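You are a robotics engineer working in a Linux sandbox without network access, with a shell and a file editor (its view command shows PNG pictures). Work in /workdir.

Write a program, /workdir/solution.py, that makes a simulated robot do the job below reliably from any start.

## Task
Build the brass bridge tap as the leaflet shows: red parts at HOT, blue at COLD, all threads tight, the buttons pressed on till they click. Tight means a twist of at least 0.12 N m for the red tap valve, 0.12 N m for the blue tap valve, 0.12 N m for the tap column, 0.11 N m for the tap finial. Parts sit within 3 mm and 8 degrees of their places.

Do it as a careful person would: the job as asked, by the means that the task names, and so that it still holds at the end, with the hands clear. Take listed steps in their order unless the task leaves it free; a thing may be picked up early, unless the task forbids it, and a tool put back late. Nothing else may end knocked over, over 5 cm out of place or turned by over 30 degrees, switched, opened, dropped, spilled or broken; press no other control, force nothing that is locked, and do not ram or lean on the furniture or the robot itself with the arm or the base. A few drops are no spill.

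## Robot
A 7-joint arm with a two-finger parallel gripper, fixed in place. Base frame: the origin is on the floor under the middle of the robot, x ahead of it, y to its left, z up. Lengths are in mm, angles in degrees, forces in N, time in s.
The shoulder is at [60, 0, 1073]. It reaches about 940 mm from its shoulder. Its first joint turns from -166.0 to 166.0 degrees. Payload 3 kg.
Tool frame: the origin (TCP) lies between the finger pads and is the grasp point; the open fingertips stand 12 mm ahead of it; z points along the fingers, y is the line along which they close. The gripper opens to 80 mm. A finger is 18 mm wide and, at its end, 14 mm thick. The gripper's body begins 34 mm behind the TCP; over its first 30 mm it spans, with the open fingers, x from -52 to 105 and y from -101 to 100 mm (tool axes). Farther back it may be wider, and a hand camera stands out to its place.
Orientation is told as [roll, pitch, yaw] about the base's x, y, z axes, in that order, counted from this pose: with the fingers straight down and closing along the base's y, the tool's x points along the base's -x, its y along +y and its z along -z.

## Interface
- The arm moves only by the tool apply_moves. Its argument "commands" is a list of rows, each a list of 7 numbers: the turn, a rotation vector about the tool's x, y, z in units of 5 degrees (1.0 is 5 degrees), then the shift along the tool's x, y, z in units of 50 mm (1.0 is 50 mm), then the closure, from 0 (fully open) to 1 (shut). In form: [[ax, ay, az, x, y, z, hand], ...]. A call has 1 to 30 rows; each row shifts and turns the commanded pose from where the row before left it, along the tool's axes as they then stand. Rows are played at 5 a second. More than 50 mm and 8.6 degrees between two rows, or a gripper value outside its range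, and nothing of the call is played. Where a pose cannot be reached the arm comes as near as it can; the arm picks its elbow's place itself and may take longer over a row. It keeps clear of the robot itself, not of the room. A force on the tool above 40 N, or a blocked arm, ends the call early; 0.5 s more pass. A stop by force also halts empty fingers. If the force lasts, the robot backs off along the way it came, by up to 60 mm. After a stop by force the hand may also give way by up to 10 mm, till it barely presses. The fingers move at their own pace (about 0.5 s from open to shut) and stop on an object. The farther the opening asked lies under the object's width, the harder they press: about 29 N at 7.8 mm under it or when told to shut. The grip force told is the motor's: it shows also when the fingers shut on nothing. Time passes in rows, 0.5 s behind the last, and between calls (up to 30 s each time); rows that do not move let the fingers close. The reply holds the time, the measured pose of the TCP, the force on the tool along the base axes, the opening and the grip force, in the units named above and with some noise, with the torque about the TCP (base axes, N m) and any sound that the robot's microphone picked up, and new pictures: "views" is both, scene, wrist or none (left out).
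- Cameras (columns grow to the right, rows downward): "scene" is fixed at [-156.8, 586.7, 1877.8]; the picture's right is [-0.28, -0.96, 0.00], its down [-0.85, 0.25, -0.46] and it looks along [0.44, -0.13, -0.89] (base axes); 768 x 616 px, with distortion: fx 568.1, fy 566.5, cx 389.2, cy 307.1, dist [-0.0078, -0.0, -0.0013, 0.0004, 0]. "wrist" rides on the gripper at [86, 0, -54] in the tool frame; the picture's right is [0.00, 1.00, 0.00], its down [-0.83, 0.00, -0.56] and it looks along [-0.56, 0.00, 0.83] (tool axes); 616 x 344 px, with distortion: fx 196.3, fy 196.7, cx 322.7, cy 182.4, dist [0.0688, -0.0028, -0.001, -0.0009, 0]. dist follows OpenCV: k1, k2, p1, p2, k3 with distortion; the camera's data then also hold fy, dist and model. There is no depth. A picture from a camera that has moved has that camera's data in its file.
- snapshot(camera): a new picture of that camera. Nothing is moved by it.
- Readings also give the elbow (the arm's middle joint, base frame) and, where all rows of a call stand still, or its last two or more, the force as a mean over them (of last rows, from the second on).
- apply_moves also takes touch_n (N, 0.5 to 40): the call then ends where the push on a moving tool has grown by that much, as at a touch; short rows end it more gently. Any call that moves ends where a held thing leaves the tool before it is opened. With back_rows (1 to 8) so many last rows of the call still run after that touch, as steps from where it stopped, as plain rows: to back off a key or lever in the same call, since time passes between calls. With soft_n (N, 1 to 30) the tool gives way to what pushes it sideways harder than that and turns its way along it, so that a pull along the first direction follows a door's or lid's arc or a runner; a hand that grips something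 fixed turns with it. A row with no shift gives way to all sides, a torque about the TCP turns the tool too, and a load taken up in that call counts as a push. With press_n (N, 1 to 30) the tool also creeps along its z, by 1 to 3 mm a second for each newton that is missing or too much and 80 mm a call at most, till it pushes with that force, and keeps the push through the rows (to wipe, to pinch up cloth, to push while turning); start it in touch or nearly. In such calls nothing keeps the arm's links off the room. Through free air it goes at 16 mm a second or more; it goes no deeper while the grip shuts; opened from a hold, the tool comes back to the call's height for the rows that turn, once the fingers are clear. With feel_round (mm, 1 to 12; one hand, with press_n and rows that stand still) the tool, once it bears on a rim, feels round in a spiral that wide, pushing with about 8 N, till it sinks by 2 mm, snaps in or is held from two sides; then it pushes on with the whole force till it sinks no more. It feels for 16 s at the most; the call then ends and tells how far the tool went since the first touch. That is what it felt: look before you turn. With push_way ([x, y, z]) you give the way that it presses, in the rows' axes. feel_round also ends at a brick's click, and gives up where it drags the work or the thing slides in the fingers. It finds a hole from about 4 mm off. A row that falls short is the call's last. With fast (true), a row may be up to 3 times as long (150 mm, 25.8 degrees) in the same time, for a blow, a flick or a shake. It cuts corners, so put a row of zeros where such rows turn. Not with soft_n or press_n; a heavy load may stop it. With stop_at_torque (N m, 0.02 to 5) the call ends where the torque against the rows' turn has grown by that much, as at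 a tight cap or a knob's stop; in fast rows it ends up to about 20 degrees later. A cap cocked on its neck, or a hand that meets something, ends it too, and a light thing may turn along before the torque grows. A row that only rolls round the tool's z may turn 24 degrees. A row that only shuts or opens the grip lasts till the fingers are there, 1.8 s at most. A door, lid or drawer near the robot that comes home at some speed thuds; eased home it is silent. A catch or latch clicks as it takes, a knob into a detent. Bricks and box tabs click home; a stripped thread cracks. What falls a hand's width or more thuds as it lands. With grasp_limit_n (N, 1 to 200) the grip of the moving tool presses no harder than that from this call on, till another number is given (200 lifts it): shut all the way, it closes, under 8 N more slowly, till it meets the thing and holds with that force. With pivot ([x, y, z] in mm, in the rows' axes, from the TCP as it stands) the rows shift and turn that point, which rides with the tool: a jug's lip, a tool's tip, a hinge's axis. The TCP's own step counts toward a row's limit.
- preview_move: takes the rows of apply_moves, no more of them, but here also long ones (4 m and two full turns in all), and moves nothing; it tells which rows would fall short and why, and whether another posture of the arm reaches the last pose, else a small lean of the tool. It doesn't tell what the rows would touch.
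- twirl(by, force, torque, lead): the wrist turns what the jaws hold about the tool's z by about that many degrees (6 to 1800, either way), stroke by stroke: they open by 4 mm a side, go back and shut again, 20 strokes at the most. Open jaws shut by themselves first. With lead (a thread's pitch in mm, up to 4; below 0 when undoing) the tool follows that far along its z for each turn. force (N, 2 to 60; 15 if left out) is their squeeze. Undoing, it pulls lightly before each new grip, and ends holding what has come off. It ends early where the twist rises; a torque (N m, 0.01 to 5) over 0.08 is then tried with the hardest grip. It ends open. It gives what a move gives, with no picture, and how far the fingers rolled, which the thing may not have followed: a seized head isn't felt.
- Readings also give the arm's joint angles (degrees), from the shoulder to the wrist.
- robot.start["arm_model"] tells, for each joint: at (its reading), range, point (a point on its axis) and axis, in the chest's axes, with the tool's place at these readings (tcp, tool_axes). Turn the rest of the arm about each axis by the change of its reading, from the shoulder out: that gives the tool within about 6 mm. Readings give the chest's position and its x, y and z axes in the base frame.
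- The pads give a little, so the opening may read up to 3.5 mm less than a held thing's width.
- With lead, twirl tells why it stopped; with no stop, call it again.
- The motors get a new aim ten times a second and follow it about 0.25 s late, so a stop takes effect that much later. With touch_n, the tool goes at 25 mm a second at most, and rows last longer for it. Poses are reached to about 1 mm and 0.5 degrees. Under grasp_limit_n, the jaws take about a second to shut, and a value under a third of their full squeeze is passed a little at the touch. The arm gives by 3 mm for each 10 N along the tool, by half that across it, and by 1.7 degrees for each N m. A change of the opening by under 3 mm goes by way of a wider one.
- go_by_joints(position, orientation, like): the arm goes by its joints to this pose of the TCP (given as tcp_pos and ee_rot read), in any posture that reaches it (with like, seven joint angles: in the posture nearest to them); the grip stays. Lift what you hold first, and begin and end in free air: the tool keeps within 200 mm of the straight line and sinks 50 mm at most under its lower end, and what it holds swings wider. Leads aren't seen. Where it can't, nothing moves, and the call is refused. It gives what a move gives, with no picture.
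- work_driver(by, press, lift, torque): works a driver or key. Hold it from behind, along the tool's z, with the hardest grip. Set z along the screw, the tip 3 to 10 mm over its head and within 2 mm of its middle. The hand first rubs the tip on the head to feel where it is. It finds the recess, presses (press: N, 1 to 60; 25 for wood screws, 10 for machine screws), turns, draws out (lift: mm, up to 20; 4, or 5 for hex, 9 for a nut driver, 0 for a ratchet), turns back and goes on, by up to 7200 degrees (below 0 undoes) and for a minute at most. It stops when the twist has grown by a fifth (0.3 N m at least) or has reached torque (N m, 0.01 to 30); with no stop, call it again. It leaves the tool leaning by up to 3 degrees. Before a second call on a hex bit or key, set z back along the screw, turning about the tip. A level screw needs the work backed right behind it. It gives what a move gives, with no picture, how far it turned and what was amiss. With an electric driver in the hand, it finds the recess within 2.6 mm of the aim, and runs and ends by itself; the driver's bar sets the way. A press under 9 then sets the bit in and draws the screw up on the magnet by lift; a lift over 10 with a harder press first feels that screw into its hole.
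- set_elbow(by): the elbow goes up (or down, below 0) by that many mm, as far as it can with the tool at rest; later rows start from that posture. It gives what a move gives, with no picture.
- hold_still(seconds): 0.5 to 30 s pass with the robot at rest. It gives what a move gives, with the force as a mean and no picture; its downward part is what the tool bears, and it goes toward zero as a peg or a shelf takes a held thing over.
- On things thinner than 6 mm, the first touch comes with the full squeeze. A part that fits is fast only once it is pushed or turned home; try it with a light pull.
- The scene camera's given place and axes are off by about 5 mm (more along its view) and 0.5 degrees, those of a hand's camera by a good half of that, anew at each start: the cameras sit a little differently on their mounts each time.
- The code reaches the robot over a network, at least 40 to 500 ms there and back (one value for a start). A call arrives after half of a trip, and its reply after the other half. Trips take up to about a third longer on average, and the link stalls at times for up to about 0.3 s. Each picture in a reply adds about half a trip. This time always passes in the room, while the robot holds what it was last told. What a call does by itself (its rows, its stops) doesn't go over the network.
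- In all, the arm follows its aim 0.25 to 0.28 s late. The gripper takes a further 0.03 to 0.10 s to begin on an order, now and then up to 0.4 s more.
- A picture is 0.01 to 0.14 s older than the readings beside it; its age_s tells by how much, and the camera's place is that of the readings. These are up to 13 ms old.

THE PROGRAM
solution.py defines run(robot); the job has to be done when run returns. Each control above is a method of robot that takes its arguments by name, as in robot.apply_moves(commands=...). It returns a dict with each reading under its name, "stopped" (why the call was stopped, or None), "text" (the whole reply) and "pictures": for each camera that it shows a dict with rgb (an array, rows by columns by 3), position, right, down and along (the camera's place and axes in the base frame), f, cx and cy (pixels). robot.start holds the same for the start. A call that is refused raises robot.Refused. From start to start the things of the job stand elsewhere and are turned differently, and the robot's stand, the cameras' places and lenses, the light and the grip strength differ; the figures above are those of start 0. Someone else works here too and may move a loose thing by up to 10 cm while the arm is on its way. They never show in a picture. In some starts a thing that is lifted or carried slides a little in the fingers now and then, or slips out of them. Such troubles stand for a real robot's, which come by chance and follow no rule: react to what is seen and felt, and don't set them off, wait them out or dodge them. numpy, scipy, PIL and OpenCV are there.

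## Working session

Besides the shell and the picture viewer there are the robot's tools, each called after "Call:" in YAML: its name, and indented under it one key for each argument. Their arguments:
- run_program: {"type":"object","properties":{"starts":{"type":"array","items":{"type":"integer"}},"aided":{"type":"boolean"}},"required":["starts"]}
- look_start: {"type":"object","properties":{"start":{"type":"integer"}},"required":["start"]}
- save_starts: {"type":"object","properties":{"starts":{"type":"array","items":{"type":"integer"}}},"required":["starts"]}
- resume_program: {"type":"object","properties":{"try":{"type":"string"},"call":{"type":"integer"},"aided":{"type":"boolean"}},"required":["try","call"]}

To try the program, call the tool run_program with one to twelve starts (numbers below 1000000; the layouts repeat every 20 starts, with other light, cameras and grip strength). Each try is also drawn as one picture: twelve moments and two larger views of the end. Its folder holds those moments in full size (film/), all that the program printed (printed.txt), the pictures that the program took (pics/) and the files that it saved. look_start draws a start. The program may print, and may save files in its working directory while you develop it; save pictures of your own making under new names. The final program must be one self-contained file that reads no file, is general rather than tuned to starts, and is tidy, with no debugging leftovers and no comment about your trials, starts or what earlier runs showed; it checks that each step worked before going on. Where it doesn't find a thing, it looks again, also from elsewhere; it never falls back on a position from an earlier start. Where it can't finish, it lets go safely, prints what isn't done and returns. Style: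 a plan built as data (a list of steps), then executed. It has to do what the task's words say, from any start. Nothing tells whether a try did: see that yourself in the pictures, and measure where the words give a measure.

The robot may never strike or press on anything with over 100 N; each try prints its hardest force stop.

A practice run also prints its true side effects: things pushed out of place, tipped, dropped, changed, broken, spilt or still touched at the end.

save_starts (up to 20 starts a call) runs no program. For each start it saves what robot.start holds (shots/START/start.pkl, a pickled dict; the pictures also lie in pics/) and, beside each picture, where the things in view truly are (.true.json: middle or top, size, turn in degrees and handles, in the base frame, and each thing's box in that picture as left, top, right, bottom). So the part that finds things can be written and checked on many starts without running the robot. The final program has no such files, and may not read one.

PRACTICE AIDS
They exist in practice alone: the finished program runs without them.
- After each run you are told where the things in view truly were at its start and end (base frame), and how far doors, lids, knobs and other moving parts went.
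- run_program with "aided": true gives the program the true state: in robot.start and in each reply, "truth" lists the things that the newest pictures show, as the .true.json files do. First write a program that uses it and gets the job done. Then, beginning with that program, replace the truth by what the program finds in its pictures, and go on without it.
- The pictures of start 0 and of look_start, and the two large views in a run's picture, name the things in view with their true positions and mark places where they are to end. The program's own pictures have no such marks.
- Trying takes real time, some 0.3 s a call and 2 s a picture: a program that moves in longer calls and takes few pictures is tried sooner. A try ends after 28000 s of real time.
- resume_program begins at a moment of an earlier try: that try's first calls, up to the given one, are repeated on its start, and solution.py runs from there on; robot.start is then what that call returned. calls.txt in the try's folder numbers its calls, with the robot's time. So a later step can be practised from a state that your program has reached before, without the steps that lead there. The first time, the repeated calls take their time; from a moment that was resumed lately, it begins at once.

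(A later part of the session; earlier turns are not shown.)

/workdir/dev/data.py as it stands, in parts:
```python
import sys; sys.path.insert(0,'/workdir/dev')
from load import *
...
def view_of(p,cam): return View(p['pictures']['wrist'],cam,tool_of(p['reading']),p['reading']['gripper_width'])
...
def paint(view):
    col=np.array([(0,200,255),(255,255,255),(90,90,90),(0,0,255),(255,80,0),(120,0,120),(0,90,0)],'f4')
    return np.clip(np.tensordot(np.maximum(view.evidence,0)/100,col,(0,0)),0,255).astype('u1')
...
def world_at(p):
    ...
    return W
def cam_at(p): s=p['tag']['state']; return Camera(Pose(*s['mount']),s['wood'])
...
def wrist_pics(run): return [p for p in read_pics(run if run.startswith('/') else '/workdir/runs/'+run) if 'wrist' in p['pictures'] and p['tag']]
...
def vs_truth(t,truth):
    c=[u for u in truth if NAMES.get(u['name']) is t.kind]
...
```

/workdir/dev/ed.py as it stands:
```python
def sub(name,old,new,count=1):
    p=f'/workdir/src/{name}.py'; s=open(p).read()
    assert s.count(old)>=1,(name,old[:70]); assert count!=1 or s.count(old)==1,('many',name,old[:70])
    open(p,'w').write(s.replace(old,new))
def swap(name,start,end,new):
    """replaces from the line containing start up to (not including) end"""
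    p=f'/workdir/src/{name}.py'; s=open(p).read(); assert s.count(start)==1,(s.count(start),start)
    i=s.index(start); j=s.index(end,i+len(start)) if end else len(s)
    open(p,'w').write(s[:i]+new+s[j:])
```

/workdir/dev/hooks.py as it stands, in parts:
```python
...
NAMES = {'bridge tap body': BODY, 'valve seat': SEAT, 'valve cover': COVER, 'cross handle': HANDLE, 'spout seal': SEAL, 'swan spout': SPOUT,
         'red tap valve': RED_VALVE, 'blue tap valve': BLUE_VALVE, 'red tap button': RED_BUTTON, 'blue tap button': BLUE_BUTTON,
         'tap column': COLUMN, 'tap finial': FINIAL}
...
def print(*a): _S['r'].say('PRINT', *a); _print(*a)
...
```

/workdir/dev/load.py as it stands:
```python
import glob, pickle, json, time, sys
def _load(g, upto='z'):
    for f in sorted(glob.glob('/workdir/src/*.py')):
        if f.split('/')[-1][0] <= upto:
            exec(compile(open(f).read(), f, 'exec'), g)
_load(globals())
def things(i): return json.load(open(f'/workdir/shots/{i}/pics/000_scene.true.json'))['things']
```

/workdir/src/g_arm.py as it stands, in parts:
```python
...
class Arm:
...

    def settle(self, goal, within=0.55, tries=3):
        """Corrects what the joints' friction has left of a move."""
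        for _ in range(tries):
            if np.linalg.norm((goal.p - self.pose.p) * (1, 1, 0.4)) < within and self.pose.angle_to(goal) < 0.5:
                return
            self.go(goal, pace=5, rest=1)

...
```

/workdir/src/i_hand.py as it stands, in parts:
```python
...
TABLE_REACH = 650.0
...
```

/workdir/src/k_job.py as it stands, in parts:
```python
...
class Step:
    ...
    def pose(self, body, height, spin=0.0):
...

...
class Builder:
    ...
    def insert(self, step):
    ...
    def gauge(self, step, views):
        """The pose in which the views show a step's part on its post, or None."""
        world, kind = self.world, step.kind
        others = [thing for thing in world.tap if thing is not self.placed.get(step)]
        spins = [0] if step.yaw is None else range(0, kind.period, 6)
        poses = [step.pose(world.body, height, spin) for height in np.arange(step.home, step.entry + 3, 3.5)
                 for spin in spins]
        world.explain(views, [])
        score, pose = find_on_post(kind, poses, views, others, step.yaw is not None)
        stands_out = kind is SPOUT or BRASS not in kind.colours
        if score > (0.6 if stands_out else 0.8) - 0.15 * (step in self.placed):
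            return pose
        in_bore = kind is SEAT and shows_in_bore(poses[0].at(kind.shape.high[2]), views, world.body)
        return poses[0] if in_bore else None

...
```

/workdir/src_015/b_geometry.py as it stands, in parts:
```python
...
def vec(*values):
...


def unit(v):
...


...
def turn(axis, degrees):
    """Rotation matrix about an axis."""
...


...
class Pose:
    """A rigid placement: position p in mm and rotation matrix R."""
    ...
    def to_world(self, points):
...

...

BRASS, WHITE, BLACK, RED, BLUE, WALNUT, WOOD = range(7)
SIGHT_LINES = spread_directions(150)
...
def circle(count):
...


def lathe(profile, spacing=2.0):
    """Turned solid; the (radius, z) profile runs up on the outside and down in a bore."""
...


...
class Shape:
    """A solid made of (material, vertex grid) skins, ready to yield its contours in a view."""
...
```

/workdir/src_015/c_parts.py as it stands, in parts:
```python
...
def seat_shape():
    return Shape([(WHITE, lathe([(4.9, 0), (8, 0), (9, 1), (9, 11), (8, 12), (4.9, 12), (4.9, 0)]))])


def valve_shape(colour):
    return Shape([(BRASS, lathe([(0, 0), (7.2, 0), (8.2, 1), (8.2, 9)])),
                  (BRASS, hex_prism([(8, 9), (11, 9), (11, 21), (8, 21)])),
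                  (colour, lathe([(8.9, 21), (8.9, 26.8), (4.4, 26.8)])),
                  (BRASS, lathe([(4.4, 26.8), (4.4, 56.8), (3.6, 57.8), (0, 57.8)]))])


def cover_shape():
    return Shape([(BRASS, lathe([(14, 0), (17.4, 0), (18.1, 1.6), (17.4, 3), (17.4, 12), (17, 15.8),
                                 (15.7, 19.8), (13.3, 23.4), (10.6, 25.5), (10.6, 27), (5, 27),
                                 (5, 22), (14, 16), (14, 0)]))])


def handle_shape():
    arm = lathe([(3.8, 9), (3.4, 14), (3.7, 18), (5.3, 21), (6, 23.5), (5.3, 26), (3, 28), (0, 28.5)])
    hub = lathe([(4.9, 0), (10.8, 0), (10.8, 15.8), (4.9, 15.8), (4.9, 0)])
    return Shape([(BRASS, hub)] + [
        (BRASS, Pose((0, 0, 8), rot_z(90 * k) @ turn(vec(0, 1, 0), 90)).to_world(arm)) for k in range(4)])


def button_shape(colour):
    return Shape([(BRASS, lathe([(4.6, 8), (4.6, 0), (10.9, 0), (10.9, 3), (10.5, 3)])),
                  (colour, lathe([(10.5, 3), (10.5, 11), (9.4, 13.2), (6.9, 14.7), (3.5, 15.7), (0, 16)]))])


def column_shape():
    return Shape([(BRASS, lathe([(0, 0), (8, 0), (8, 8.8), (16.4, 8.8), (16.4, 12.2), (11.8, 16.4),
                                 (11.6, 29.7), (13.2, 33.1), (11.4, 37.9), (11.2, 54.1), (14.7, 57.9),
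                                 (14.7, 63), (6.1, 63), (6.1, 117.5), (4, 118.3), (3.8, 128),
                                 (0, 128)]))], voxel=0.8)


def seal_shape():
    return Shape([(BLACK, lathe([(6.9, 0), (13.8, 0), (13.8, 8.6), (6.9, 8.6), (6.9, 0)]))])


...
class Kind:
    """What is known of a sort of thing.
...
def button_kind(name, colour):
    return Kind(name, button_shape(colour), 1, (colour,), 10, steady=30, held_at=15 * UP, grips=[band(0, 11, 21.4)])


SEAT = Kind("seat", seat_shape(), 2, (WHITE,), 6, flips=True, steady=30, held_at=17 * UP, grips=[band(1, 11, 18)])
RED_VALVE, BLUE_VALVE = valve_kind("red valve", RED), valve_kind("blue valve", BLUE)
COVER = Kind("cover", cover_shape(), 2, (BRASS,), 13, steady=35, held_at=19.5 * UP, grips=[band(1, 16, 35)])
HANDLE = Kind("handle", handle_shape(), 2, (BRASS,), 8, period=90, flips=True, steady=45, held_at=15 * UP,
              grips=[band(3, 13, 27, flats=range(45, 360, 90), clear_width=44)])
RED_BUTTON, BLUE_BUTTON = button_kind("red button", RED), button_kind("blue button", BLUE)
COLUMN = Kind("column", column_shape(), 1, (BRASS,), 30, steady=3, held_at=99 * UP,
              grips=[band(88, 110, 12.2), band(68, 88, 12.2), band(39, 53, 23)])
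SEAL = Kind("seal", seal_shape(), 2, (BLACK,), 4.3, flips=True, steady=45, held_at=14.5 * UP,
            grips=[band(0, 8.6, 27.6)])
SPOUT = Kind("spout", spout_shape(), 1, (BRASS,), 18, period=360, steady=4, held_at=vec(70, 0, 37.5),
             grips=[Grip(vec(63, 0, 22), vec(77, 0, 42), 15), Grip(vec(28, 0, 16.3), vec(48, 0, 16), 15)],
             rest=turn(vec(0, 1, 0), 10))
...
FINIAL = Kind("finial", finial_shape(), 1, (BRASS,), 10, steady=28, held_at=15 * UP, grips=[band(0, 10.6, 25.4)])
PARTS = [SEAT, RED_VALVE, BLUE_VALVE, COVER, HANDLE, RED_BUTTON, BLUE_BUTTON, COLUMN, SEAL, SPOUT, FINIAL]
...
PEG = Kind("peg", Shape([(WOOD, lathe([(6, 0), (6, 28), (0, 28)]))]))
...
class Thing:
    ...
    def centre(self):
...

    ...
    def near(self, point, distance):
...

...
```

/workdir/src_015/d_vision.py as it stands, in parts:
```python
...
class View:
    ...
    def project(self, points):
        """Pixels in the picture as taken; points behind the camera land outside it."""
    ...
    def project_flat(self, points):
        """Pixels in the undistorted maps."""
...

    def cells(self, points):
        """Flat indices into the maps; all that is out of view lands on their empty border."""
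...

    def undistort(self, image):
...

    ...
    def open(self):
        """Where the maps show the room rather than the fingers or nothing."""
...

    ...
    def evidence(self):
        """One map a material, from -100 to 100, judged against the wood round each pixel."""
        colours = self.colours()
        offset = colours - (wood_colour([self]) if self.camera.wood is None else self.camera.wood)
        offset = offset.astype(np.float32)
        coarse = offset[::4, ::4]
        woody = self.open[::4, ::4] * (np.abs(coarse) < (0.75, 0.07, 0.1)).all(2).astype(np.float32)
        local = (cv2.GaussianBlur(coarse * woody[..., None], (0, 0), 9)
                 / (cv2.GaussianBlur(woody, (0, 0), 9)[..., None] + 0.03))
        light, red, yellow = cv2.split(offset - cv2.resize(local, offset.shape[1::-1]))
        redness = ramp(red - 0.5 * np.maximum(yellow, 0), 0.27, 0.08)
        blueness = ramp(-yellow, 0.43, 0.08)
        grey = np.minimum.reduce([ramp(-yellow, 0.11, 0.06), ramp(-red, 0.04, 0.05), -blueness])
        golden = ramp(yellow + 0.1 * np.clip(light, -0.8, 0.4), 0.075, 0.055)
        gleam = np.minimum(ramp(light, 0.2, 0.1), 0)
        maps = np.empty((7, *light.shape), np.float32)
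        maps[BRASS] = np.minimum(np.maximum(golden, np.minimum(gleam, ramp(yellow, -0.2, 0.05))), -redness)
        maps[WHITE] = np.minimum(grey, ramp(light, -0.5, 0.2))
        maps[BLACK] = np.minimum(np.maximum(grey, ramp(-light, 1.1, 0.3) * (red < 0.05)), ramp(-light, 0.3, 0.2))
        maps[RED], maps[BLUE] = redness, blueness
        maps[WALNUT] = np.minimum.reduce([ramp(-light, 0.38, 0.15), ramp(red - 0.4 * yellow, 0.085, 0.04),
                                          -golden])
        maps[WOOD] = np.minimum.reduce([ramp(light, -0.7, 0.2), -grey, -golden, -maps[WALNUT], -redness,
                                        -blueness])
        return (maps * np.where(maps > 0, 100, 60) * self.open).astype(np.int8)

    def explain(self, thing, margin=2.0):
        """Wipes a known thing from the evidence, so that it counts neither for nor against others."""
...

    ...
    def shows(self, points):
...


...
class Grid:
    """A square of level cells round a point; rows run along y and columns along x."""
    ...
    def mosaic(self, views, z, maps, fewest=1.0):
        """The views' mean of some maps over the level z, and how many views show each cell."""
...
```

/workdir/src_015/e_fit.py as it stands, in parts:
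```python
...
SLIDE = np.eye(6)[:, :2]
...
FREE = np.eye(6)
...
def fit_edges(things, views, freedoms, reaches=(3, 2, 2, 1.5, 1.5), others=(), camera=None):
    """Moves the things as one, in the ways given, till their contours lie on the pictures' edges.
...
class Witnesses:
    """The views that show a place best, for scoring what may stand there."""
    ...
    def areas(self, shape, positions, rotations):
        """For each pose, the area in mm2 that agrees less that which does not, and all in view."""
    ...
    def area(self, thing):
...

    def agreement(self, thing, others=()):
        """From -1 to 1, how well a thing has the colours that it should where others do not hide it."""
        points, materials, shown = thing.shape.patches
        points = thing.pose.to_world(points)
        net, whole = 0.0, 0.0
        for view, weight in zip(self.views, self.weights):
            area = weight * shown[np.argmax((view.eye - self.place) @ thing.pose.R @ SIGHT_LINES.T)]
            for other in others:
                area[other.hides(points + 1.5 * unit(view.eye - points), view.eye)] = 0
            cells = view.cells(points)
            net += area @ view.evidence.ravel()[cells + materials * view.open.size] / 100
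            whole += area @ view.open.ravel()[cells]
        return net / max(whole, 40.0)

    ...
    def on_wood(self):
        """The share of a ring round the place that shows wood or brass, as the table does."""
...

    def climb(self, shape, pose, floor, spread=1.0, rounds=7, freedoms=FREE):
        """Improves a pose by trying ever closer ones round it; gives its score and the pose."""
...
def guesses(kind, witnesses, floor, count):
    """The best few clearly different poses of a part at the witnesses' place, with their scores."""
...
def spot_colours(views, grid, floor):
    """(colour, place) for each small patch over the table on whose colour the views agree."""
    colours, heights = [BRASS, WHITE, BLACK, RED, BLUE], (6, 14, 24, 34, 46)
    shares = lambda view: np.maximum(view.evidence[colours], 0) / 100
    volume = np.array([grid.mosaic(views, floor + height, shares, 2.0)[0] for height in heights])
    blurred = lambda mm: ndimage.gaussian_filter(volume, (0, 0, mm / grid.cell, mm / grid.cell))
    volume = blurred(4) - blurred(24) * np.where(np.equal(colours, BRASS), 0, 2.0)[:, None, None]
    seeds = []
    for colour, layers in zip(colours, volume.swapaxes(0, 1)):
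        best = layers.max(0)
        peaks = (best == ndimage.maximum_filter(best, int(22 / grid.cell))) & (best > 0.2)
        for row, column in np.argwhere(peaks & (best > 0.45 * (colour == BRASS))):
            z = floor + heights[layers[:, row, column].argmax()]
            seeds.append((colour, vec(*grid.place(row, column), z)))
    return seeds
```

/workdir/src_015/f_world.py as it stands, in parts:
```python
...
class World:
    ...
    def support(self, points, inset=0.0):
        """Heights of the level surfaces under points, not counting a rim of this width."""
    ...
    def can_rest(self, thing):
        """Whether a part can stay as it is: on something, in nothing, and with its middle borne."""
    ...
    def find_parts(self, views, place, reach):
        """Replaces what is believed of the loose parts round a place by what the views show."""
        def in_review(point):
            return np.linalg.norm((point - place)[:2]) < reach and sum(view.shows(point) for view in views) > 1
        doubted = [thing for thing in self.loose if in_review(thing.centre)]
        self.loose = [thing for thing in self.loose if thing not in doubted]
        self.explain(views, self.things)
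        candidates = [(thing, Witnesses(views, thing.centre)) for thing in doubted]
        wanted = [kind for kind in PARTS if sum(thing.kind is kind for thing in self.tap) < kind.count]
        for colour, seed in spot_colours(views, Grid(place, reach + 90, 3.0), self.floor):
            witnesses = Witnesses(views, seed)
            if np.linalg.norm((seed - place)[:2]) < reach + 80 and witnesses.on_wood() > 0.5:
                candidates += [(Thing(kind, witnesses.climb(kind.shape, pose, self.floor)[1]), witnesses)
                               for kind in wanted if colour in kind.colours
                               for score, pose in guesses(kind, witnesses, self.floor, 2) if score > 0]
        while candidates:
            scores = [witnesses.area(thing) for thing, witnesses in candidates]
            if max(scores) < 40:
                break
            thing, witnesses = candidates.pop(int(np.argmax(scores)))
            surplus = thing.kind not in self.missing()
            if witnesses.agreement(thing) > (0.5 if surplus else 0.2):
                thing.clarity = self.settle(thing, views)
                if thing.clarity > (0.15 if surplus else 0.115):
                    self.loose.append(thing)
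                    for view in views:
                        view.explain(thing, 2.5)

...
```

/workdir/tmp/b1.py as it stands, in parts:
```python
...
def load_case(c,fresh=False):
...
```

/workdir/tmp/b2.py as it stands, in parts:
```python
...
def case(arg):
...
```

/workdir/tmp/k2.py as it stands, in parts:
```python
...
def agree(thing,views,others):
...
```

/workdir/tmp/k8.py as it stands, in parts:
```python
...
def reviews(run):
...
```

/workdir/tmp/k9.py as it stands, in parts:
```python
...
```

View /workdir/tmp/a.png

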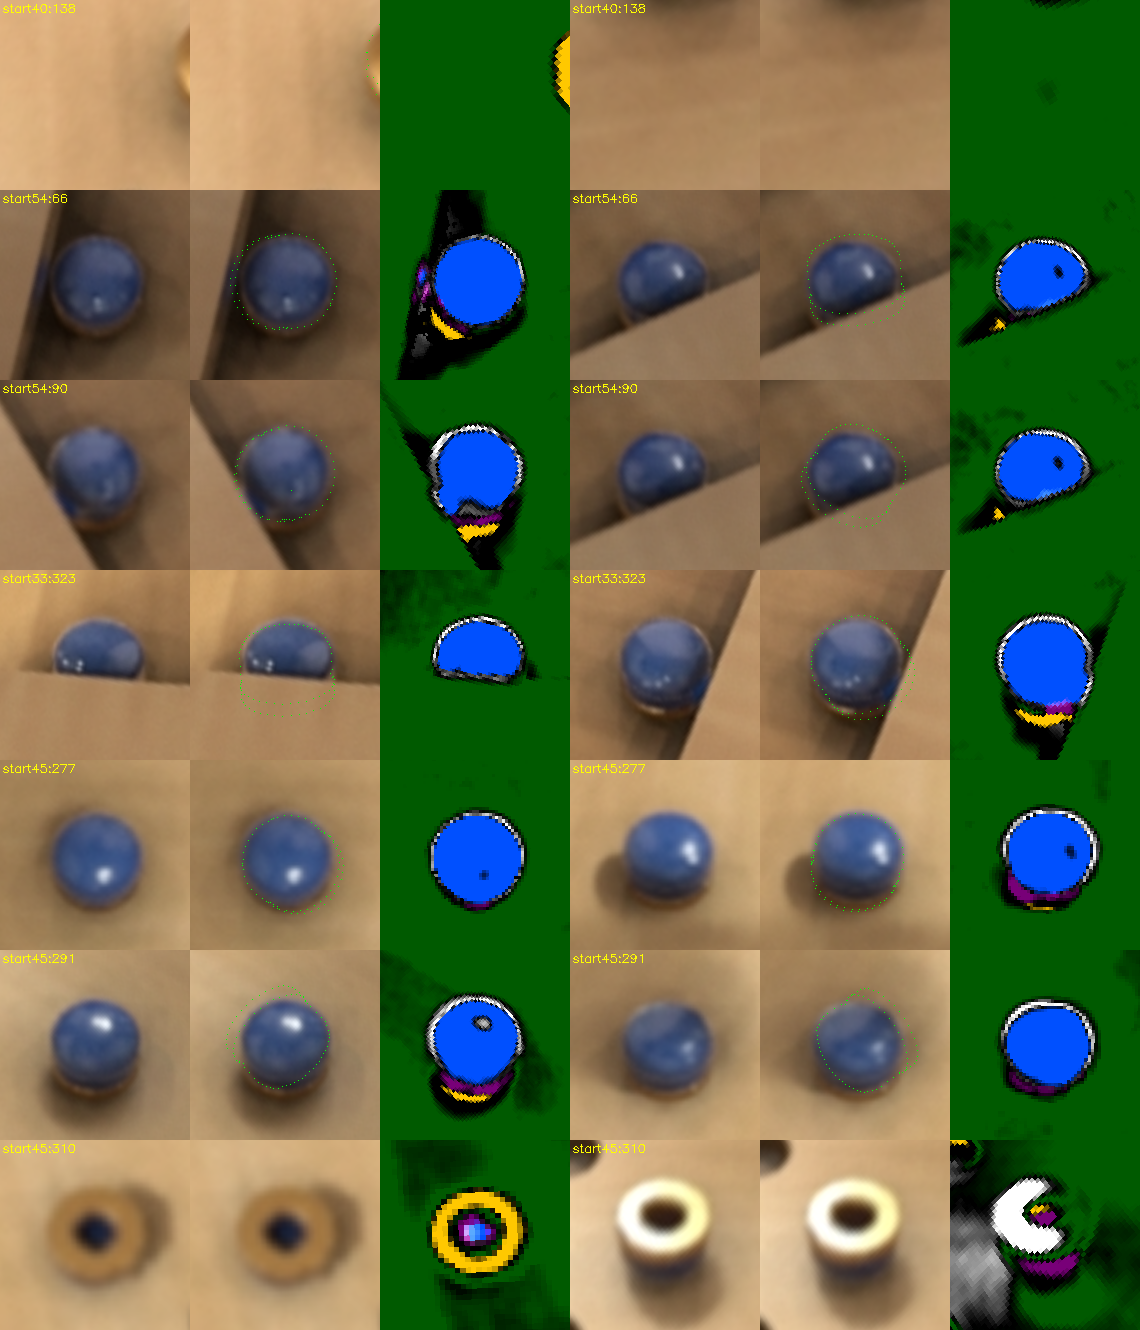

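```bash
cd /workdir && cat > tmp/e2.py <<'E'
import sys; sys.path.insert(0,'/workdir/dev')
from ed import *
sub('b_geometry','BRASS, WHITE, BLACK, RED, BLUE, WALNUT, WOOD = range(7)','BRASS, SHADED_BRASS, WHITE, BLACK, RED, BLUE, WALNUT, WOOD = range(8)')
swap('c_parts','''    return Shape([(BRASS, lathe([(4.6, 8), (4.6, 0)''','''def column_shape''','''    return Shape([(colour, lathe([(0, 8), (4.6, 8)])),
                  (SHADED_BRASS, lathe([(4.6, 8), (4.6, 0)])),
                  (BRASS, lathe([(4.6, 0), (10.9, 0)])),
                  (SHADED_BRASS, lathe([(10.9, 0), (10.9, 3), (10.5, 3)])),
                  (colour, lathe([(10.5, 3), (10.5, 11), (9.4, 13.2), (6.9, 14.7), (3.5, 15.7), (0, 16)]))])


''')
sub('d_vision','np.empty((7, *light.shape)','np.empty((8, *light.shape)')
sub('d_vision','''        maps[WHITE] = np''','''        maps[BRASS] = np.maximum(maps[BRASS], -1.0 * (self.undistort(self.rgb)[..., 1] < 245))
        maps[WHITE] = np''')
sub('d_vision','''        maps[WOOD] = np''','''        maps[SHADED_BRASS] = np.maximum(maps[BRASS], maps[WALNUT])
        maps[WOOD] = np''')
E
python tmp/e2.py; sed -i 's/col=np.array(\[(0,200,255),(255,255,255)/col=np.array([(0,200,255),(0,0,0),(255,255,255)/' dev/data.py
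python - <<'E'
import sys; sys.path.insert(0,'/workdir/dev')
from data import *
s=BLUE_BUTTON.shape
for m in (BRASS,SHADED_BRASS,BLUE):
    i=s.point_material==m; print(m,s.area[i].sum().round(),(s.normals[i]*s.area[i,None]).sum(0).round())
print(s.crease.sum(),len(s.crease), np.unique(np.round(np.c_[np.hypot(*s.mid[s.crease,:2].T),s.mid[s.crease,2]]),axis=0))
E
```

```text
0 305.0 [   0.    0. -305.]
1 463.0 [ 0. -0. 27.]
5 1049.0 [  0.   0. 279.]
38 786 [[11.  3.]]
```

```bash
cd /workdir && cat > tmp/e3.py <<'E'
import sys; sys.path.insert(0,'/workdir/dev')
from ed import *
swap('c_parts','''    return Shape([(colour, lathe([(0, 8), (4.6, 8)])),''','''                  (colour, lathe([(10.5, 3)''','''    return Shape([(colour, lathe([(0, 8), (4.6, 8), (4.6, 3)])),
                  (BRASS, lathe([(4.6, 3), (4.6, 0), (10.9, 0), (10.9, 0.2)])),
                  (SHADED_BRASS, lathe([(10.9, 0.2), (10.9, 3), (10.5, 3)])),
''')
sub('c_parts','1, (colour,), 10, steady=30','1, (colour, BRASS), 10, steady=30')
sub('k_job','stands_out = kind is SPOUT or BRASS not in kind.colours','stands_out = kind in (SPOUT, SEAT, SEAL, RED_BUTTON, BLUE_BUTTON)')
E
python tmp/e3.py
cat > tmp/b3.py <<'E'
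# rival kinds at each true part: features after settle
import sys; sys.path.insert(0,'/workdir/tmp')
from b1 import *
RIV=[RED_VALVE,BLUE_VALVE,COVER,HANDLE,RED_BUTTON,BLUE_BUTTON,COLUMN,FINIAL,SEAT]
def work(f):
    out=[]
    for c in pickle.load(open(f,'rb')):
        pl=c['r']['place']
        T=[u for u in c['truth'] if NAMES.get(u['name']) in (COVER,HANDLE,FINIAL,RED_BUTTON,BLUE_BUTTON,RED_VALVE,BLUE_VALVE) and np.linalg.norm(u['centre']-pl)<30 and u['centre'][2]<975]
        if not T: continue
        u=T[0]; k=NAMES[u['name']]
        if u['tilt']<5 and k is not FINIAL and c['r']['n']%3: continue
        W,vs=load_case(c,True); W.explain(vs,W.things)
        seeds=[(col,s) for col,s in spot_colours(vs,Grid(pl,100,3.0),W.floor) if np.linalg.norm(s-u['centre'])<35]
        rows=[]
        for kind in RIV:
            C=[]
            for col,s in seeds:
                if col in kind.colours:
                    w=Witnesses(vs,s); C+=[(Thing(kind,w.climb(kind.shape,p,W.floor)[1]),w) for sc,p in guesses(kind,w,W.floor,2) if sc>0]
            if not C: continue
            t,w=max(C,key=lambda c:c[1].area(c[0])); a0=w.area(t); g0=w.agreement(t)
            if a0<40: continue
            cl=W.settle(t,vs); rows.append((kind.name,a0,g0,w.area(t),w.agreement(t),cl,t.pose.tilt,W.can_rest(t)))
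        out.append((f.split('/')[-1][:-4]+':'+str(c['r']['n']),k.name,u['tilt'],rows))
    return out
if __name__=='__main__':
    with Pool(2) as P: R=sum(P.map(work,sorted(glob.glob('tmp/bench/*.pkl')),1),[])
    pickle.dump(R,open('tmp/b3.pkl','wb'))
E
OMP_NUM_THREADS=1 OPENBLAS_NUM_THREADS=1 python tmp/b3.py; python - <<'E'
import pickle
R=pickle.load(open('/workdir/tmp/b3.pkl','rb')); print(len(R))
for name,k,tilt,rows in R:
    me=[r for r in rows if r[0]==k]; 
    if not me: print(name,k,tilt,'NONE',[r[0] for r in rows]); continue
    me=me[0]; oth=sorted([r for r in rows if r[0]!=k],key=lambda r:-r[1])
    f=lambda r:f"{r[0][:7]} a{r[1]:.0f}/{r[3]:.0f} g{r[2]:.2f}/{r[4]:.2f} c{r[5]:.2f} t{r[6]:.0f}{'' if r[7] else '!'}"
    if oth and (oth[0][1]>0.85*me[1] or max(r[5] for r in oth)>me[5]) or abs(me[6]-tilt)>12 and k!='handle': print(name[4:],tilt,f(me),'|',' | '.join(f(r) for r in oth if r[1]>0.8*me[1] or r[5]>me[5]))
E
```

```text
61
start40:142 90 blue va a688/703 g0.84/0.86 c0.40 t89! | cover a656/539 g0.61/0.56 c0.11 t95
start40:218 90 blue va a701/684 g0.84/0.82 c0.40 t90! | red val a314/589 g0.40/0.72 c0.40 t90!
start40:236 90 blue va a618/628 g0.74/0.83 c0.49 t90! | red val a544/560 g0.69/0.69 c0.38 t90!
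start42:36 0 finial a663/653 g0.96/0.94 c0.45 t0 | cover a650/600 g0.57/0.53 c0.11 t101!
start42:105 0 red val a558/563 g0.77/0.78 c0.42 t0 | blue va a298/299 g0.41/0.41 c0.43 t0
start42:126 0 blue va a440/449 g0.59/0.62 c0.37 t0 | red val a230/239 g0.33/0.34 c0.37 t1
start54:201 0 handle a968/929 g0.94/0.90 c0.45 t0 | cover a825/821 g0.77/0.73 c0.12 t65!
start42:36 0 finial a653/643 g0.94/0.93 c0.45 t0 | cover a654/609 g0.57/0.54 c0.09 t101!
start42:359 0 finial a520/519 g0.85/0.84 c0.42 t0 | cover a639/675 g0.54/0.64 c0.11 t98!
start54:192 0 blue va a476/426 g0.60/0.57 c0.34 t0 | red val a214/196 g0.27/0.26 c0.36 t0
start33:207 180 cover a955/1010 g0.87/0.92 c0.23 t150 | column a781/814 g0.76/0.80 c0.09 t9
start45:57 180 red but a319/284 g0.71/0.66 c0.28 t180 | cover a355/278 g0.30/0.27 c0.04 t131! | finial a302/273 g0.44/0.42 c0.12 t66! | red val a282/273 g0.49/0.48 c0.20 t123! | blue va a282/273 g0.49/0.48 c0.20 t123! | handle a275/33 g0.31/0.04 c0.04 t84! | column a264/331 g0.14/0.19 c0.07 t106! | blue bu a172/166 g0.38/0.38 c0.29 t180
015_start45:310 blue button 180 NONE []
start47:361 0 finial a581/571 g0.87/0.92 c0.56 t0 | cover a741/782 g0.65/0.69 c0.06 t128! | handle a479/375 g0.56/0.47 c0.09 t88!
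start48:249 0 handle a939/902 g0.94/0.90 c0.51 t0 | cover a854/858 g0.71/0.71 c0.17 t98! | red but a256/219 g0.60/0.49 c0.55 t180 | blue bu a256/219 g0.60/0.49 c0.55 t180
start48:398 0 finial a549/570 g0.80/0.82 c0.54 t2 | cover a608/663 g0.54/0.59 c0.12 t98!
start48:413 0 finial a581/580 g0.81/0.84 c0.61 t0 | cover a704/696 g0.58/0.58 c0.08 t133! | handle a475/339 g0.52/0.39 c0.09 t79!
start69:162 0 finial a629/618 g0.95/0.93 c0.47 t0 | cover a668/640 g0.59/0.57 c0.07 t100
start69:166 0 finial a656/618 g0.92/0.93 c0.43 t0 | cover a681/624 g0.56/0.53 c0.11 t103
start69:273 0 handle a966/976 g0.95/0.96 c0.35 t0 | red but a247/215 g0.56/0.49 c0.35 t180 | blue bu a247/214 g0.56/0.49 c0.41 t180
```

```bash
cd /workdir && python - <<'E'
import pickle, numpy as np
R=pickle.load(open('/workdir/tmp/b3.pkl','rb'))
F={'a':lambda r:r[1],'a*g':lambda r:r[1]*r[2],'a*g*g':lambda r:r[1]*r[2]**2,'a2*c':lambda r:r[3]*r[5],'a2*sqrtc':lambda r:r[3]*r[5]**.5,'a2*g*sqrtc':lambda r:r[3]*r[4]*r[5]**.5}
for n,f in F.items():
    M=[]
    for name,k,tilt,rows in R:
        me=[r for r in rows if r[0]==k]; oth=[r for r in rows if r[0]!=k]
        if me and oth:
            b=max(oth,key=f); M.append((round(f(b)/f(me[0]),2),k,b[0]))
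    print(n,[(float(a),b,c) for a,b,c in sorted(M,reverse=True)[:6]])
for k in ('cover','handle','finial','red button','blue button','red valve','blue valve'):
    print(k,'clar',np.round(sorted(r[5] for _,kk,_,rows in R for r in rows if r[0]==kk==k),2),'agr',np.round(min([r[4] for _,kk,_,rows in R for r in rows if r[0]==kk==k]),2))
E
```

```text
a [(1.28, 'finial', 'cover'), (1.23, 'finial', 'cover'), (1.21, 'finial', 'cover'), (1.11, 'red button', 'cover'), (1.11, 'finial', 'cover'), (1.06, 'finial', 'cover')]
a*g [(0.96, 'finial', 'cover'), (0.87, 'finial', 'cover'), (0.82, 'blue valve', 'red valve'), (0.79, 'finial', 'cover'), (0.75, 'finial', 'cover'), (0.75, 'cover', 'finial')]
a*g*g [(0.87, 'cover', 'finial'), (0.79, 'cover', 'finial'), (0.76, 'blue valve', 'red valve'), (0.72, 'finial', 'cover'), (0.72, 'cover', 'finial'), (0.72, 'cover', 'finial')]
a2*c [(0.87, 'blue valve', 'red valve'), (0.84, 'blue valve', 'red valve'), (0.7, 'red button', 'red valve'), (0.7, 'blue valve', 'red valve'), (0.56, 'cover', 'finial'), (0.55, 'red valve', 'blue valve')]
a2*sqrtc [(0.87, 'blue valve', 'red valve'), (0.86, 'blue valve', 'red valve'), (0.82, 'red button', 'red valve'), (0.79, 'blue valve', 'red valve'), (0.66, 'finial', 'cover'), (0.58, 'handle', 'cover')]
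a2*g*sqrtc [(0.76, 'blue valve', 'red valve'), (0.75, 'blue valve', 'red valve'), (0.66, 'blue valve', 'red valve'), (0.59, 'red button', 'red valve'), (0.58, 'cover', 'finial'), (0.5, 'handle', 'finial')]
cover clar [0.23 0.29 0.31 0.34 0.36 0.37 0.37 0.39 0.4  0.41 0.47 0.48 0.48 0.5 ] agr 0.92
handle clar [0.35 0.35 0.4  0.43 0.45 0.49 0.49 0.49 0.5  0.51] agr 0.88
finial clar [0.42 0.43 0.45 0.45 0.47 0.5  0.54 0.56 0.61] agr 0.82
red button clar [0.16 0.21 0.21 0.24 0.28 0.28 0.39 0.51] agr 0.59
blue button clar [0.15 0.18 0.2  0.22 0.27] agr 0.36
red valve clar [0.42 0.51] agr 0.73
blue valve clar [0.31 0.33 0.34 0.34 0.35 0.37 0.38 0.4  0.4  0.42 0.49 0.49] agr 0.57
```

```bash
cd /workdir && cat > tmp/e4.py <<'E'
import sys; sys.path.insert(0,'/workdir/dev')
from ed import *
sub('d_vision','''        maps[BRASS] = np.maximum(maps[BRASS], -1.0 * (self.undistort(self.rgb)[..., 1] < 245))
''','''        glare = self.undistort(self.rgb)[..., 1] > 245
        maps[BRASS][glare] = np.maximum(maps[BRASS][glare], 0.5)
''')
sub('e_fit','''    def agreement(self, thing, others=()):''','''    def support(self, thing):
        """A thing's area, discounted by the share of it that does not agree."""
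        net, whole = self.areas(thing.shape, [thing.pose.p], [thing.pose.R])
        return max(net[0], 0) ** 2 / max(whole[0], 40.0)

    def agreement(self, thing, others=()):''')
swap('f_world','''        while candidates:''','''    def settle(self''','''        self.accept(candidates, views)

    def accept(self, candidates, views):
        """Takes up the best (thing, witnesses) candidates in turn; kinds that vie for a place go by their edges."""
        def merit(thing, witnesses):
            return witnesses.weight(thing) * (1.0 if thing.kind in missing else 0.8)
        while candidates:
            missing = self.missing()
            merits = np.array([merit(*candidate) for candidate in candidates])
            if merits.max() < 12:
                break
            place = candidates[merits.argmax()][0].centre
            rivals = {candidates[i][0].kind: candidates[i] for i in np.argsort(merits)
                      if merits[i] > 0.65 * merits.max() and np.linalg.norm(candidates[i][0].centre - place) < 20}
            candidates = [candidate for candidate in candidates if candidate not in rivals.values()]
            clear = []
            for thing, witnesses in rivals.values():
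                if witnesses.agreement(thing) > (0.2 if thing.kind in missing else 0.5):
                    thing.clarity = self.settle(thing, views)
                    if thing.clarity > (0.115 if thing.kind in missing else 0.15):
                        clear.append((thing, witnesses))
            if clear:
                self.loose.append(max(clear, key=lambda rival: merit(*rival) * np.sqrt(rival[0].clarity))[0])
                for view in views:
                    view.explain(self.loose[-1], 2.5)

''')
sub('e_fit','def support(self, thing):','def weight(self, thing):')
E
python tmp/e4.py; OMP_NUM_THREADS=1 OPENBLAS_NUM_THREADS=1 python tmp/b1.py
```

```text
013_start40:138 POSE blue button true=0 got=22 err=1.0 cl=0.30
013_start49:45 GHOST finial tilt=30 cl=0.15 d=60
013_start54:397 GHOST seal tilt=83 cl=0.23 d=166
015_start33:305 POSE red button true=0 got=23 err=0.8 cl=0.41
015_start33:337 POSE blue button true=0 got=30 err=1.5 cl=0.19
015_start45:310 MISS blue button tilt=180 got []
015_start69:166 POSE blue button true=0 got=0 err=3.3 cl=0.15
240 parts Counter({'POSE': 4, 'GHOST': 2, 'MISS': 1}) 325s
```

```bash
cd /workdir && cat > tmp/b4.py <<'E'
import sys; sys.path.insert(0,'/workdir/tmp')
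from b2 import *
old=Witnesses.rate
def rate(s,kind,options,others=(),by_colour=True):
    T,M=old(s,kind,options,others,by_colour)
    if 'button' in kind.name: print('   ',kind.name,[(round(t.pose.tilt),'F' if o[1] is FREE else 's',round(float(m),2),round(s.area(t)),W.can_rest(t)+0) for t,m,o in zip(T,M,options)])
    return T,M
Witnesses.rate=rate
for a in sys.argv[1:]:
    c=case(a); W,vs=load_case(c); pl=c['r']['place']; print(a,[(col,(s-pl).round()) for col,s in spot_colours(vs,Grid(pl,40,3.0),W.floor)]); W.find_parts(vs,pl,c['r']['reach'])
E
python tmp/b4.py 013_start40:138 015_start33:305 015_start33:337 015_start45:310 015_start69:166 | sed 's/np.int64//g'; python tmp/b2.py 015_start33:305 015_start33:337 015_start45:310 015_start33:207
```

```text
013_start40:138 [(0, array([-16.,  38.,  14.])), (4, array([38.,  2., 24.]))]
    red button [(25, 'F', 1.58, 301, 0), (21, 'F', 1.58, 322, 0), (21, 'F', 1.67, 312, 0), (23, 'F', 1.53, 275, 0), (22, 'F', 1.58, 298, 0), (0, 's', 1.25, 108, 0), (180, 's', 0.18, -44, 0), (0, 's', 1.39, 298, (1)), (180, 's', 0.33, -27, (1))]
    blue button [(20, 'F', 1.32, 284, (1)), (16, 'F', 1.39, 285, (1)), (27, 'F', 1.34, 285, 0), (31, 'F', 1.11, 255, (1)), (22, 'F', 1.4, 295, (1)), (0, 's', 1.26, 257, (1)), (180, 's', -0.24, -114, (1))]
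015_start33:305 [(0, array([ 38., -31.,  -2.])), (0, array([ 14., -22.,  20.])), (4, array([ 2.,  2., -2.]))]
    red button [(19, 'F', 1.52, 294, 0), (25, 'F', 1.41, 299, 0), (23, 'F', 1.6, 330, (1)), (49, 'F', 1.39, 305, 0), (19, 'F', 1.43, 319, 0), (0, 's', 1.36, 291, (1)), (180, 's', 0.33, -17, (1)), (0, 's', 0.47, 119, 0), (180, 's', -0.16, -115, 0)]
015_start33:337 [(5, array([-1.,  8., -8.]))]
    blue button [(26, 'F', 1.25, 239, 0), (30, 'F', 1.37, 251, 0), (30, 'F', 1.35, 244, (1)), (86, 'F', 1.03, 208, 0), (30, 'F', 1.44, 250, 0), (0, 's', 1.22, 249, (1)), (180, 's', -0.06, -55, (1))]
015_start45:310 [(2, array([  2., -40.,   4.])), (2, array([ 23., -13.,  36.]))]
015_start69:166 [(0, array([ 2., -1., -4.]))]
    blue button [(42, 'F', 1.33, 240, 0), (24, 'F', 1.14, 214, 0), (60, 'F', 1.34, 232, 0), (20, 'F', 1.48, 253, 0), (42, 'F', 1.28, 244, 0), (0, 's', 1.26, 238, (1)), (180, 's', 0.12, -47, (1))]
015_start33:305 red tap button 0 [('red button', 23, np.float64(0.41))]
015_start33:337 blue tap button 0 [('blue button', 30, np.float64(0.19))]
015_start45:310 blue tap button 180 []
015_start33:207 valve cover 180 [('cover', 180, np.float64(0.3))]
```

View /workdir/tmp/a.png

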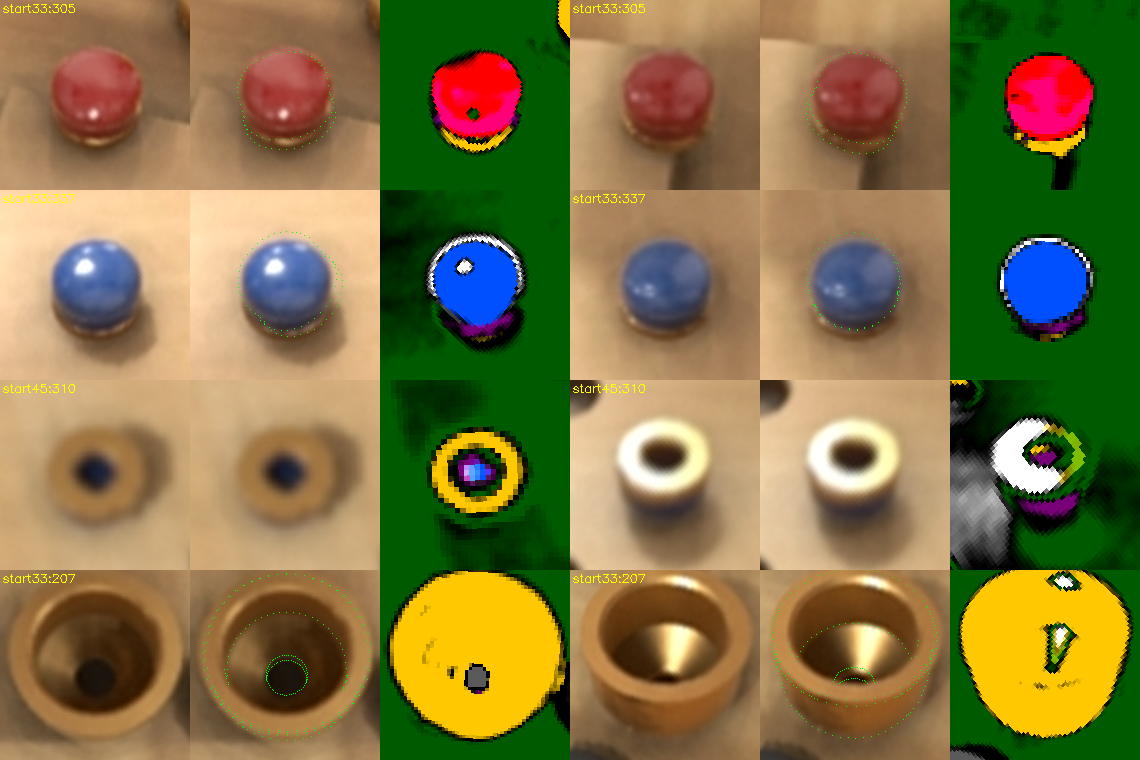

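```bash
cd /workdir && cat > tmp/b5.py <<'E'
import sys; sys.path.insert(0,'/workdir/tmp')
from b1 import *
C=[]
for f in sorted(glob.glob('tmp/bench/*.pkl')):
    for c in pickle.load(open(f,'rb')):
        pl=c['r']['place']; T=[u for u in c['truth'] if 'button' in u['name'] and np.linalg.norm(u['centre']-pl)<20 and u['tilt']<1]
        if T:
            W,vs=load_case(c,True); W.explain(vs,[]); C.append((T[0],W,vs))
print(len(C),C[0][0])
def shape(col,R,rh,r,h,top,e):
    a=np.radians([0,22,45,68,90]); dome=[(r*np.cos(x)**e if x<1.57 else 0,h+(top-h)*np.sin(x)**e) for x in a]
    return Shape([(col, lathe([(0, 8), (4.6, 8), (4.6, 3)])),(BRASS, lathe([(4.6, 3), (4.6, 0), (R, 0), (R, 0.2)])),(SHADED_BRASS, lathe([(R, 0.2), (R, rh), (r-.3, rh)])),(col, lathe([(r, rh)]+dome))])
def score(p):
    S={c:Kind('b',shape(c,*p)) for c in (RED,BLUE)}; m=[]
    for u,W,vs in C:
        t=Thing(S[RED if 'red' in u['name'] else BLUE],Pose(np.array(u['centre'])+(.7,0,-8+.3))); m.append(fit_edges([t],vs,SLIDE,(2,1.5,1.5)))
    return np.mean(m)
p=np.array([10.9,3,10.5,11,16,1.0]); best=score(p); print(best)
for rnd in range(3):
    for i,d in enumerate((.3,.6,.3,1,.6,.15)):
        for s in (-1,1):
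            while True:
                q=p.copy(); q[i]+=s*d/(1+rnd/2); v=score(q)
                if v>best+.001: p,best=q,v
                else: break
    print(p.round(2),round(best,3))
E
python tmp/b5.py
```

```text
31 {'name': 'red tap button', 'centre': [318.0, 669.0, 930.0], 'size': [22.0, 22.0, 16.0], 'yaw': -117.0, 'tilt': 0, 'foot_top_z': [922.0, 938.0]}
0.25406961962749064
[10.3  4.2  9.9 11.  16.   1. ] 0.403
[10.3  4.2  9.9 11.  16.   1. ] 0.403
[10.3  4.2  9.9 11.  16.   1. ] 0.403
```

```bash
cd /workdir && python - <<'E'
import sys; sys.path.insert(0,'/workdir/dev')
from ed import *
swap('c_parts','''                  (BRASS, lathe([(4.6, 3), (4.6, 0)''','''def column_shape''','''                  (BRASS, lathe([(4.6, 3), (4.6, 0), (10.4, 0), (10.4, 0.2)])),
                  (SHADED_BRASS, lathe([(10.4, 0.2), (10.4, 4.2), (9.7, 4.2)])),
                  (colour, lathe([(10, 4.2), (10, 11), (9.2, 12.9), (7, 14.5), (3.7, 15.6), (0, 16)]))])


''')
E
cat > tmp/b6.py <<'E'
import sys; sys.path.insert(0,'/workdir/tmp')
from b1 import *
import data, load
G=seat_shape.__globals__; plain=G['lathe']
for name,make,H in (('valve seat',seat_shape,12),('spout seal',seal_shape,8.6),('valve cover',cover_shape,27),('tap finial',finial_shape,35)):
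    C=[]
    for f in sorted(glob.glob('tmp/bench/*.pkl')):
        for c in pickle.load(open(f,'rb')):
            pl=c['r']['place']; T=[u for u in c['truth'] if name==u['name'] and np.linalg.norm(u['centre']-pl)<20 and u['tilt']<1]
            if T and len(C)<16 and (c['r']['n']%2 or 'finial' in name):
                W,vs=load_case(c,True); W.explain(vs,[]); C.append((T[0],vs))
    def score(p):
        def lathe(prof,spacing=2.0):
            rmax=max(r for r,z in prof); inner={'valve seat':5,'spout seal':7,'valve cover':5.1,'tap finial':0}[name]
            return plain([(r+(p[0] if r>inner else p[1] if r else 0),z*(1+p[2]/H)) for r,z in prof])
        G['lathe']=lathe; K=Kind('x',make()); G['lathe']=plain
        return np.mean([fit_edges([Thing(K,Pose(np.array(u['centre'])+(.7,0,-u['size'][2]/2+.3)))],vs,SLIDE,(2,1.5,1.5)) for u,vs in C])
    p=np.zeros(3); best=b0=score(p)
    for rnd in range(2):
      for i in range(3):
        for s in (-1,1):
            while True:
                q=p.copy(); q[i]+=s*.3; v=score(q)
                if v>best+.002: p,best=q,v
                else: break
    print(name,len(C),C[0][0]['size'],round(b0,3),p.round(1),round(best,3))
E
python tmp/b6.py
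```

```text
valve seat 16 [18.0, 18.0, 12.0] 0.488 [ 0.  -0.3  0. ] 0.506
spout seal 10 [28.0, 28.0, 9.0] 0.404 [-0.3 -0.3 -0.3] 0.498
valve cover 11 [36.0, 36.0, 27.0] 0.392 [ 0.  -0.6  0.3] 0.457
tap finial 9 [26.0, 26.0, 35.0] 0.475 [-0.3  0.   0.3] 0.507
```

```bash
cd /workdir && python - <<'E'
import sys; sys.path.insert(0,'/workdir/dev')
from ed import *
swap('c_parts','''    return Shape([(WHITE, lathe([(4.9, 0)''','''def valve_shape''','''    return Shape([(WHITE, lathe([(6, 0), (8, 0), (9, 1), (9, 11), (8, 12), (4.6, 12), (4.6, 0), (6, 0)]))])


''')
swap('c_parts','''    return Shape([(BRASS, lathe([(14, 0), (17.4, 0)''','''def handle_shape''','''    return Shape([(BRASS, lathe([(16, 0), (17.4, 0), (18.1, 1.6), (17.4, 3), (17.4, 12), (17, 16),
                                 (15.7, 20), (13.3, 23.6), (10.6, 25.7), (10.6, 27.2), (4.5, 27.2),
                                 (4.5, 22), (14, 16), (14, 0), (16, 0)]))])


''')
sub('c_parts','lathe([(6.9, 0), (13.8, 0), (13.8, 8.6), (6.9, 8.6), (6.9, 0)])','lathe([(10, 0), (13.5, 0), (13.5, 8.4), (6.6, 8.4), (6.6, 0), (10, 0)])')
sub('d_vision','''        glare = self.undistort(self.rgb)[..., 1] > 245
''','''        glare = (self.undistort(self.rgb)[..., :2] > (245, 228)).all(2)
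''')
sub('e_fit','best > 0.45 * (colour == BRASS)','best > 0.38 * (colour == BRASS)')
E
cat > tmp/s1.py <<'E'
# survey bench: find_parts on the first 13 pictures of runs
import sys; sys.path.insert(0,'/workdir/dev')
from data import *
from multiprocessing import Pool
import os
cv2.setNumThreads(1)
def get(run):
    f=f'tmp/sbench/{run}.pkl'
    if not os.path.exists(f):
        A=wrist_pics(run); S=[p for p in A if p['tag']['step'] is None]; later=[p for p in A if p['tag']['step'] is not None]
        if not later: return None
        truth={}
        for p in S:
            for u in p['truth'] or []: truth[(u['name'],tuple(np.round(np.array(u['centre'])/6)))]=u
        pickle.dump(dict(S=[dict(pictures=p['pictures'],reading=p['reading']) for p in S],state=later[0]['tag']['state'],truth=list(truth.values())),open(f,'wb'))
    return pickle.load(open(f,'rb'))
def work(run):
    c=get(run)
    if not c or not c['truth']: return ''
    fake=dict(tag=dict(state=c['state'])); W=world_at(fake); cam=cam_at(fake); W.loose=[]; W.scenery=[t for t in W.scenery if t.kind is not PEG]
    vs=[view_of(p,cam) for p in c['S']]; t0=time.process_time(); W.find_parts(vs,W.body.pose.p,TABLE_REACH); dt=time.process_time()-t0; L=[]
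    T=[u for u in c['truth'] if NAMES.get(u['name']) in PARTS]
    for u in T:
        k=NAMES[u['name']]; near=[t for t in W.loose if np.linalg.norm(t.centre-u['centre'])<22+(k in(SPOUT,COLUMN))*25]; mine=[t for t in near if t.kind is k]
        if not mine: L.append(f"MISS {k.name} {u['tilt']} {[(t.kind.name,round(t.pose.tilt),round(float(t.clarity),2)) for t in near]}"); continue
        e,d,_=vs_truth(mine[0],[u])
        if e>(9 if k is SPOUT else 4.5) or abs(d)>15: L.append(f"POSE {k.name} {u['tilt']}->{mine[0].pose.tilt:.0f} e={e:.1f}")
    for t in W.loose:
        if not any(np.linalg.norm(t.centre-u['centre'])<25+(t.kind in(SPOUT,COLUMN))*25 for u in T): L.append(f"GHOST {t.kind.name} t{t.pose.tilt:.0f} c{t.clarity:.2f}")
    return f"{run} {dt:.0f}s "+'; '.join(L)
if __name__=='__main__':
    os.makedirs('tmp/sbench',exist_ok=True)
    runs=[f.split('/')[1] for f in sorted(glob.glob('runs/*/reviews.pkl')) if any(a in f for a in sys.argv[1:] or [''])]
    with Pool(2) as P: print('\n'.join(P.map(work,runs,1)))
E
export OMP_NUM_THREADS=1 OPENBLAS_NUM_THREADS=1; python tmp/s1.py; python tmp/b1.py
```

```text
013_start40 42s 
013_start42 41s 
013_start49 40s 
013_start54 49s 
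014_start38 51s 
014_start42 52s 
014_start54 55s POSE blue button 0->21 e=1.1
015_start33 54s 
015_start45 59s 
015_start47 48s POSE cover 127->180 e=3.8
015_start48 57s 
015_start69 48s 
Still running in the background as job /tmp/bash_jobs.1000/e2381fb86668 (pid 6424).
```

```bash
tail -n +13 /tmp/bash_jobs.1000/e2381fb86668/stdout; cat /tmp/bash_jobs.1000/e2381fb86668/stderr
```

```text
013_start49:45 GHOST finial tilt=30 cl=0.15 d=60
013_start54:397 GHOST seal tilt=84 cl=0.29 d=166
015_start33:337 POSE blue button true=0 got=15 err=0.6 cl=0.35
015_start45:310 MISS blue button tilt=180 got []
240 parts Counter({'GHOST': 2, 'POSE': 1, 'MISS': 1}) 378s
```

```bash
cd /workdir && cat > tmp/b7.py <<'E'
import sys; sys.path.insert(0,'/workdir/tmp')
from b2 import *
c=case('015_start45:310'); W,vs=load_case(c,True); pl=c['r']['place']; u=min(c['truth'],key=lambda u:np.linalg.norm(u['centre']-pl)); q=np.array(u['centre']); print(u,pl, [ (t.kind.name,t.centre.round()) for t in W.loose if t.near(q,60)])
W.explain(vs,W.things); print([(col,(s-q).round()) for col,s in spot_colours(vs,Grid(pl,100,3.0),W.floor)])
t=Thing(BLUE_BUTTON,Pose(q+(0,0,8),turn(vec(1,0,0),180))); w=Witnesses(vs,q); print(w.area(t),w.agreement(t),w.weight(t),W.settle(t,vs),t.pose.tilt,w.on_wood())
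g=Grid(q,12,3.0)
for h in (14,24,34,46): print(h,ndimage.gaussian_filter(g.mosaic(vs,W.floor+h,lambda v:np.maximum(v.evidence[[BRASS]],0)/100,2.0)[0][0],4/3).max())
print(vs[1].rgb[tuple(vs[1].project(q+(0,0,8)+np.insert(circle(8)*8,2,0,axis=1)).round().astype(int).T[::-1])])
E
python tmp/b7.py
```

```text
{'name': 'blue tap button', 'centre': [380.0, 312.0, 930.0], 'size': [22.0, 22.0, 16.0], 'yaw': -12.0, 'tilt': 180, 'foot_top_z': [922.0, 938.0]} [368.75873411 329.21133008 913.8       ] []
[(2, array([ -3., -14., -12.]))]
5.855009724571488 0.01486783427823877 0.0870513159574691 0.37218185716332847 175.68569571829244 0.8780040004627303
14 0.29312426
24 0.27878758
34 0.289822
46 0.2898745
[[255 255 250]
 [255 255 237]
 [255 255 198]
 [255 252 181]
 [255 246 178]
 [255 255 211]
 [255 255 243]
 [255 255 252]]
```

```bash
cd /workdir && cat >> tmp/b7.py <<'E'
P=q+(0,0,8)+np.insert(circle(8)*8,2,0,axis=1)
for v in vs: print(v.evidence[BRASS].ravel()[v.cells(P)], v.shows(P), np.linalg.norm(v.eye-q), unit(v.eye-q).round(2), v.project(q), v.project_flat(q))
print(w.weights)
pts,m,sh=BLUE_BUTTON.shape.patches; t=Thing(BLUE_BUTTON,Pose(q+(0,0,8),turn(vec(1,0,0),180)))
for v in vs:
    a=sh[np.argmax((v.eye-q)@t.pose.R@SIGHT_LINES.T)]; e=v.evidence.ravel()[v.cells(t.pose.to_world(pts))+m*v.open.size]
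    print([(int(k),round(a[m==k].sum()),round((a*e)[m==k].sum()/100)) for k in set(m)])
E
python tmp/b7.py | tail -6
```

```text
 [255 255 252]]
[100 100  86 -22  84 100 100 -60] [ True  True  True  True  True  True  True  True] 243.06716315467466 [ 0.16 -0.3   0.94] [321.37049358 187.43181252] [321.37062943 187.43191937]
[50 50 50 50 50 50 50 50] [ True  True  True  True  True  True  True  True] 255.0376191263572 [0.43 0.45 0.78] [453.8481218  138.53056012] [450.00971205 139.93046326]
[0.512016 0.487984]
[(0, 267, 79), (1, 17, 13), (5, 89, -7)]
[(0, 228, 25), (1, 55, -26), (5, 132, -77)]
```

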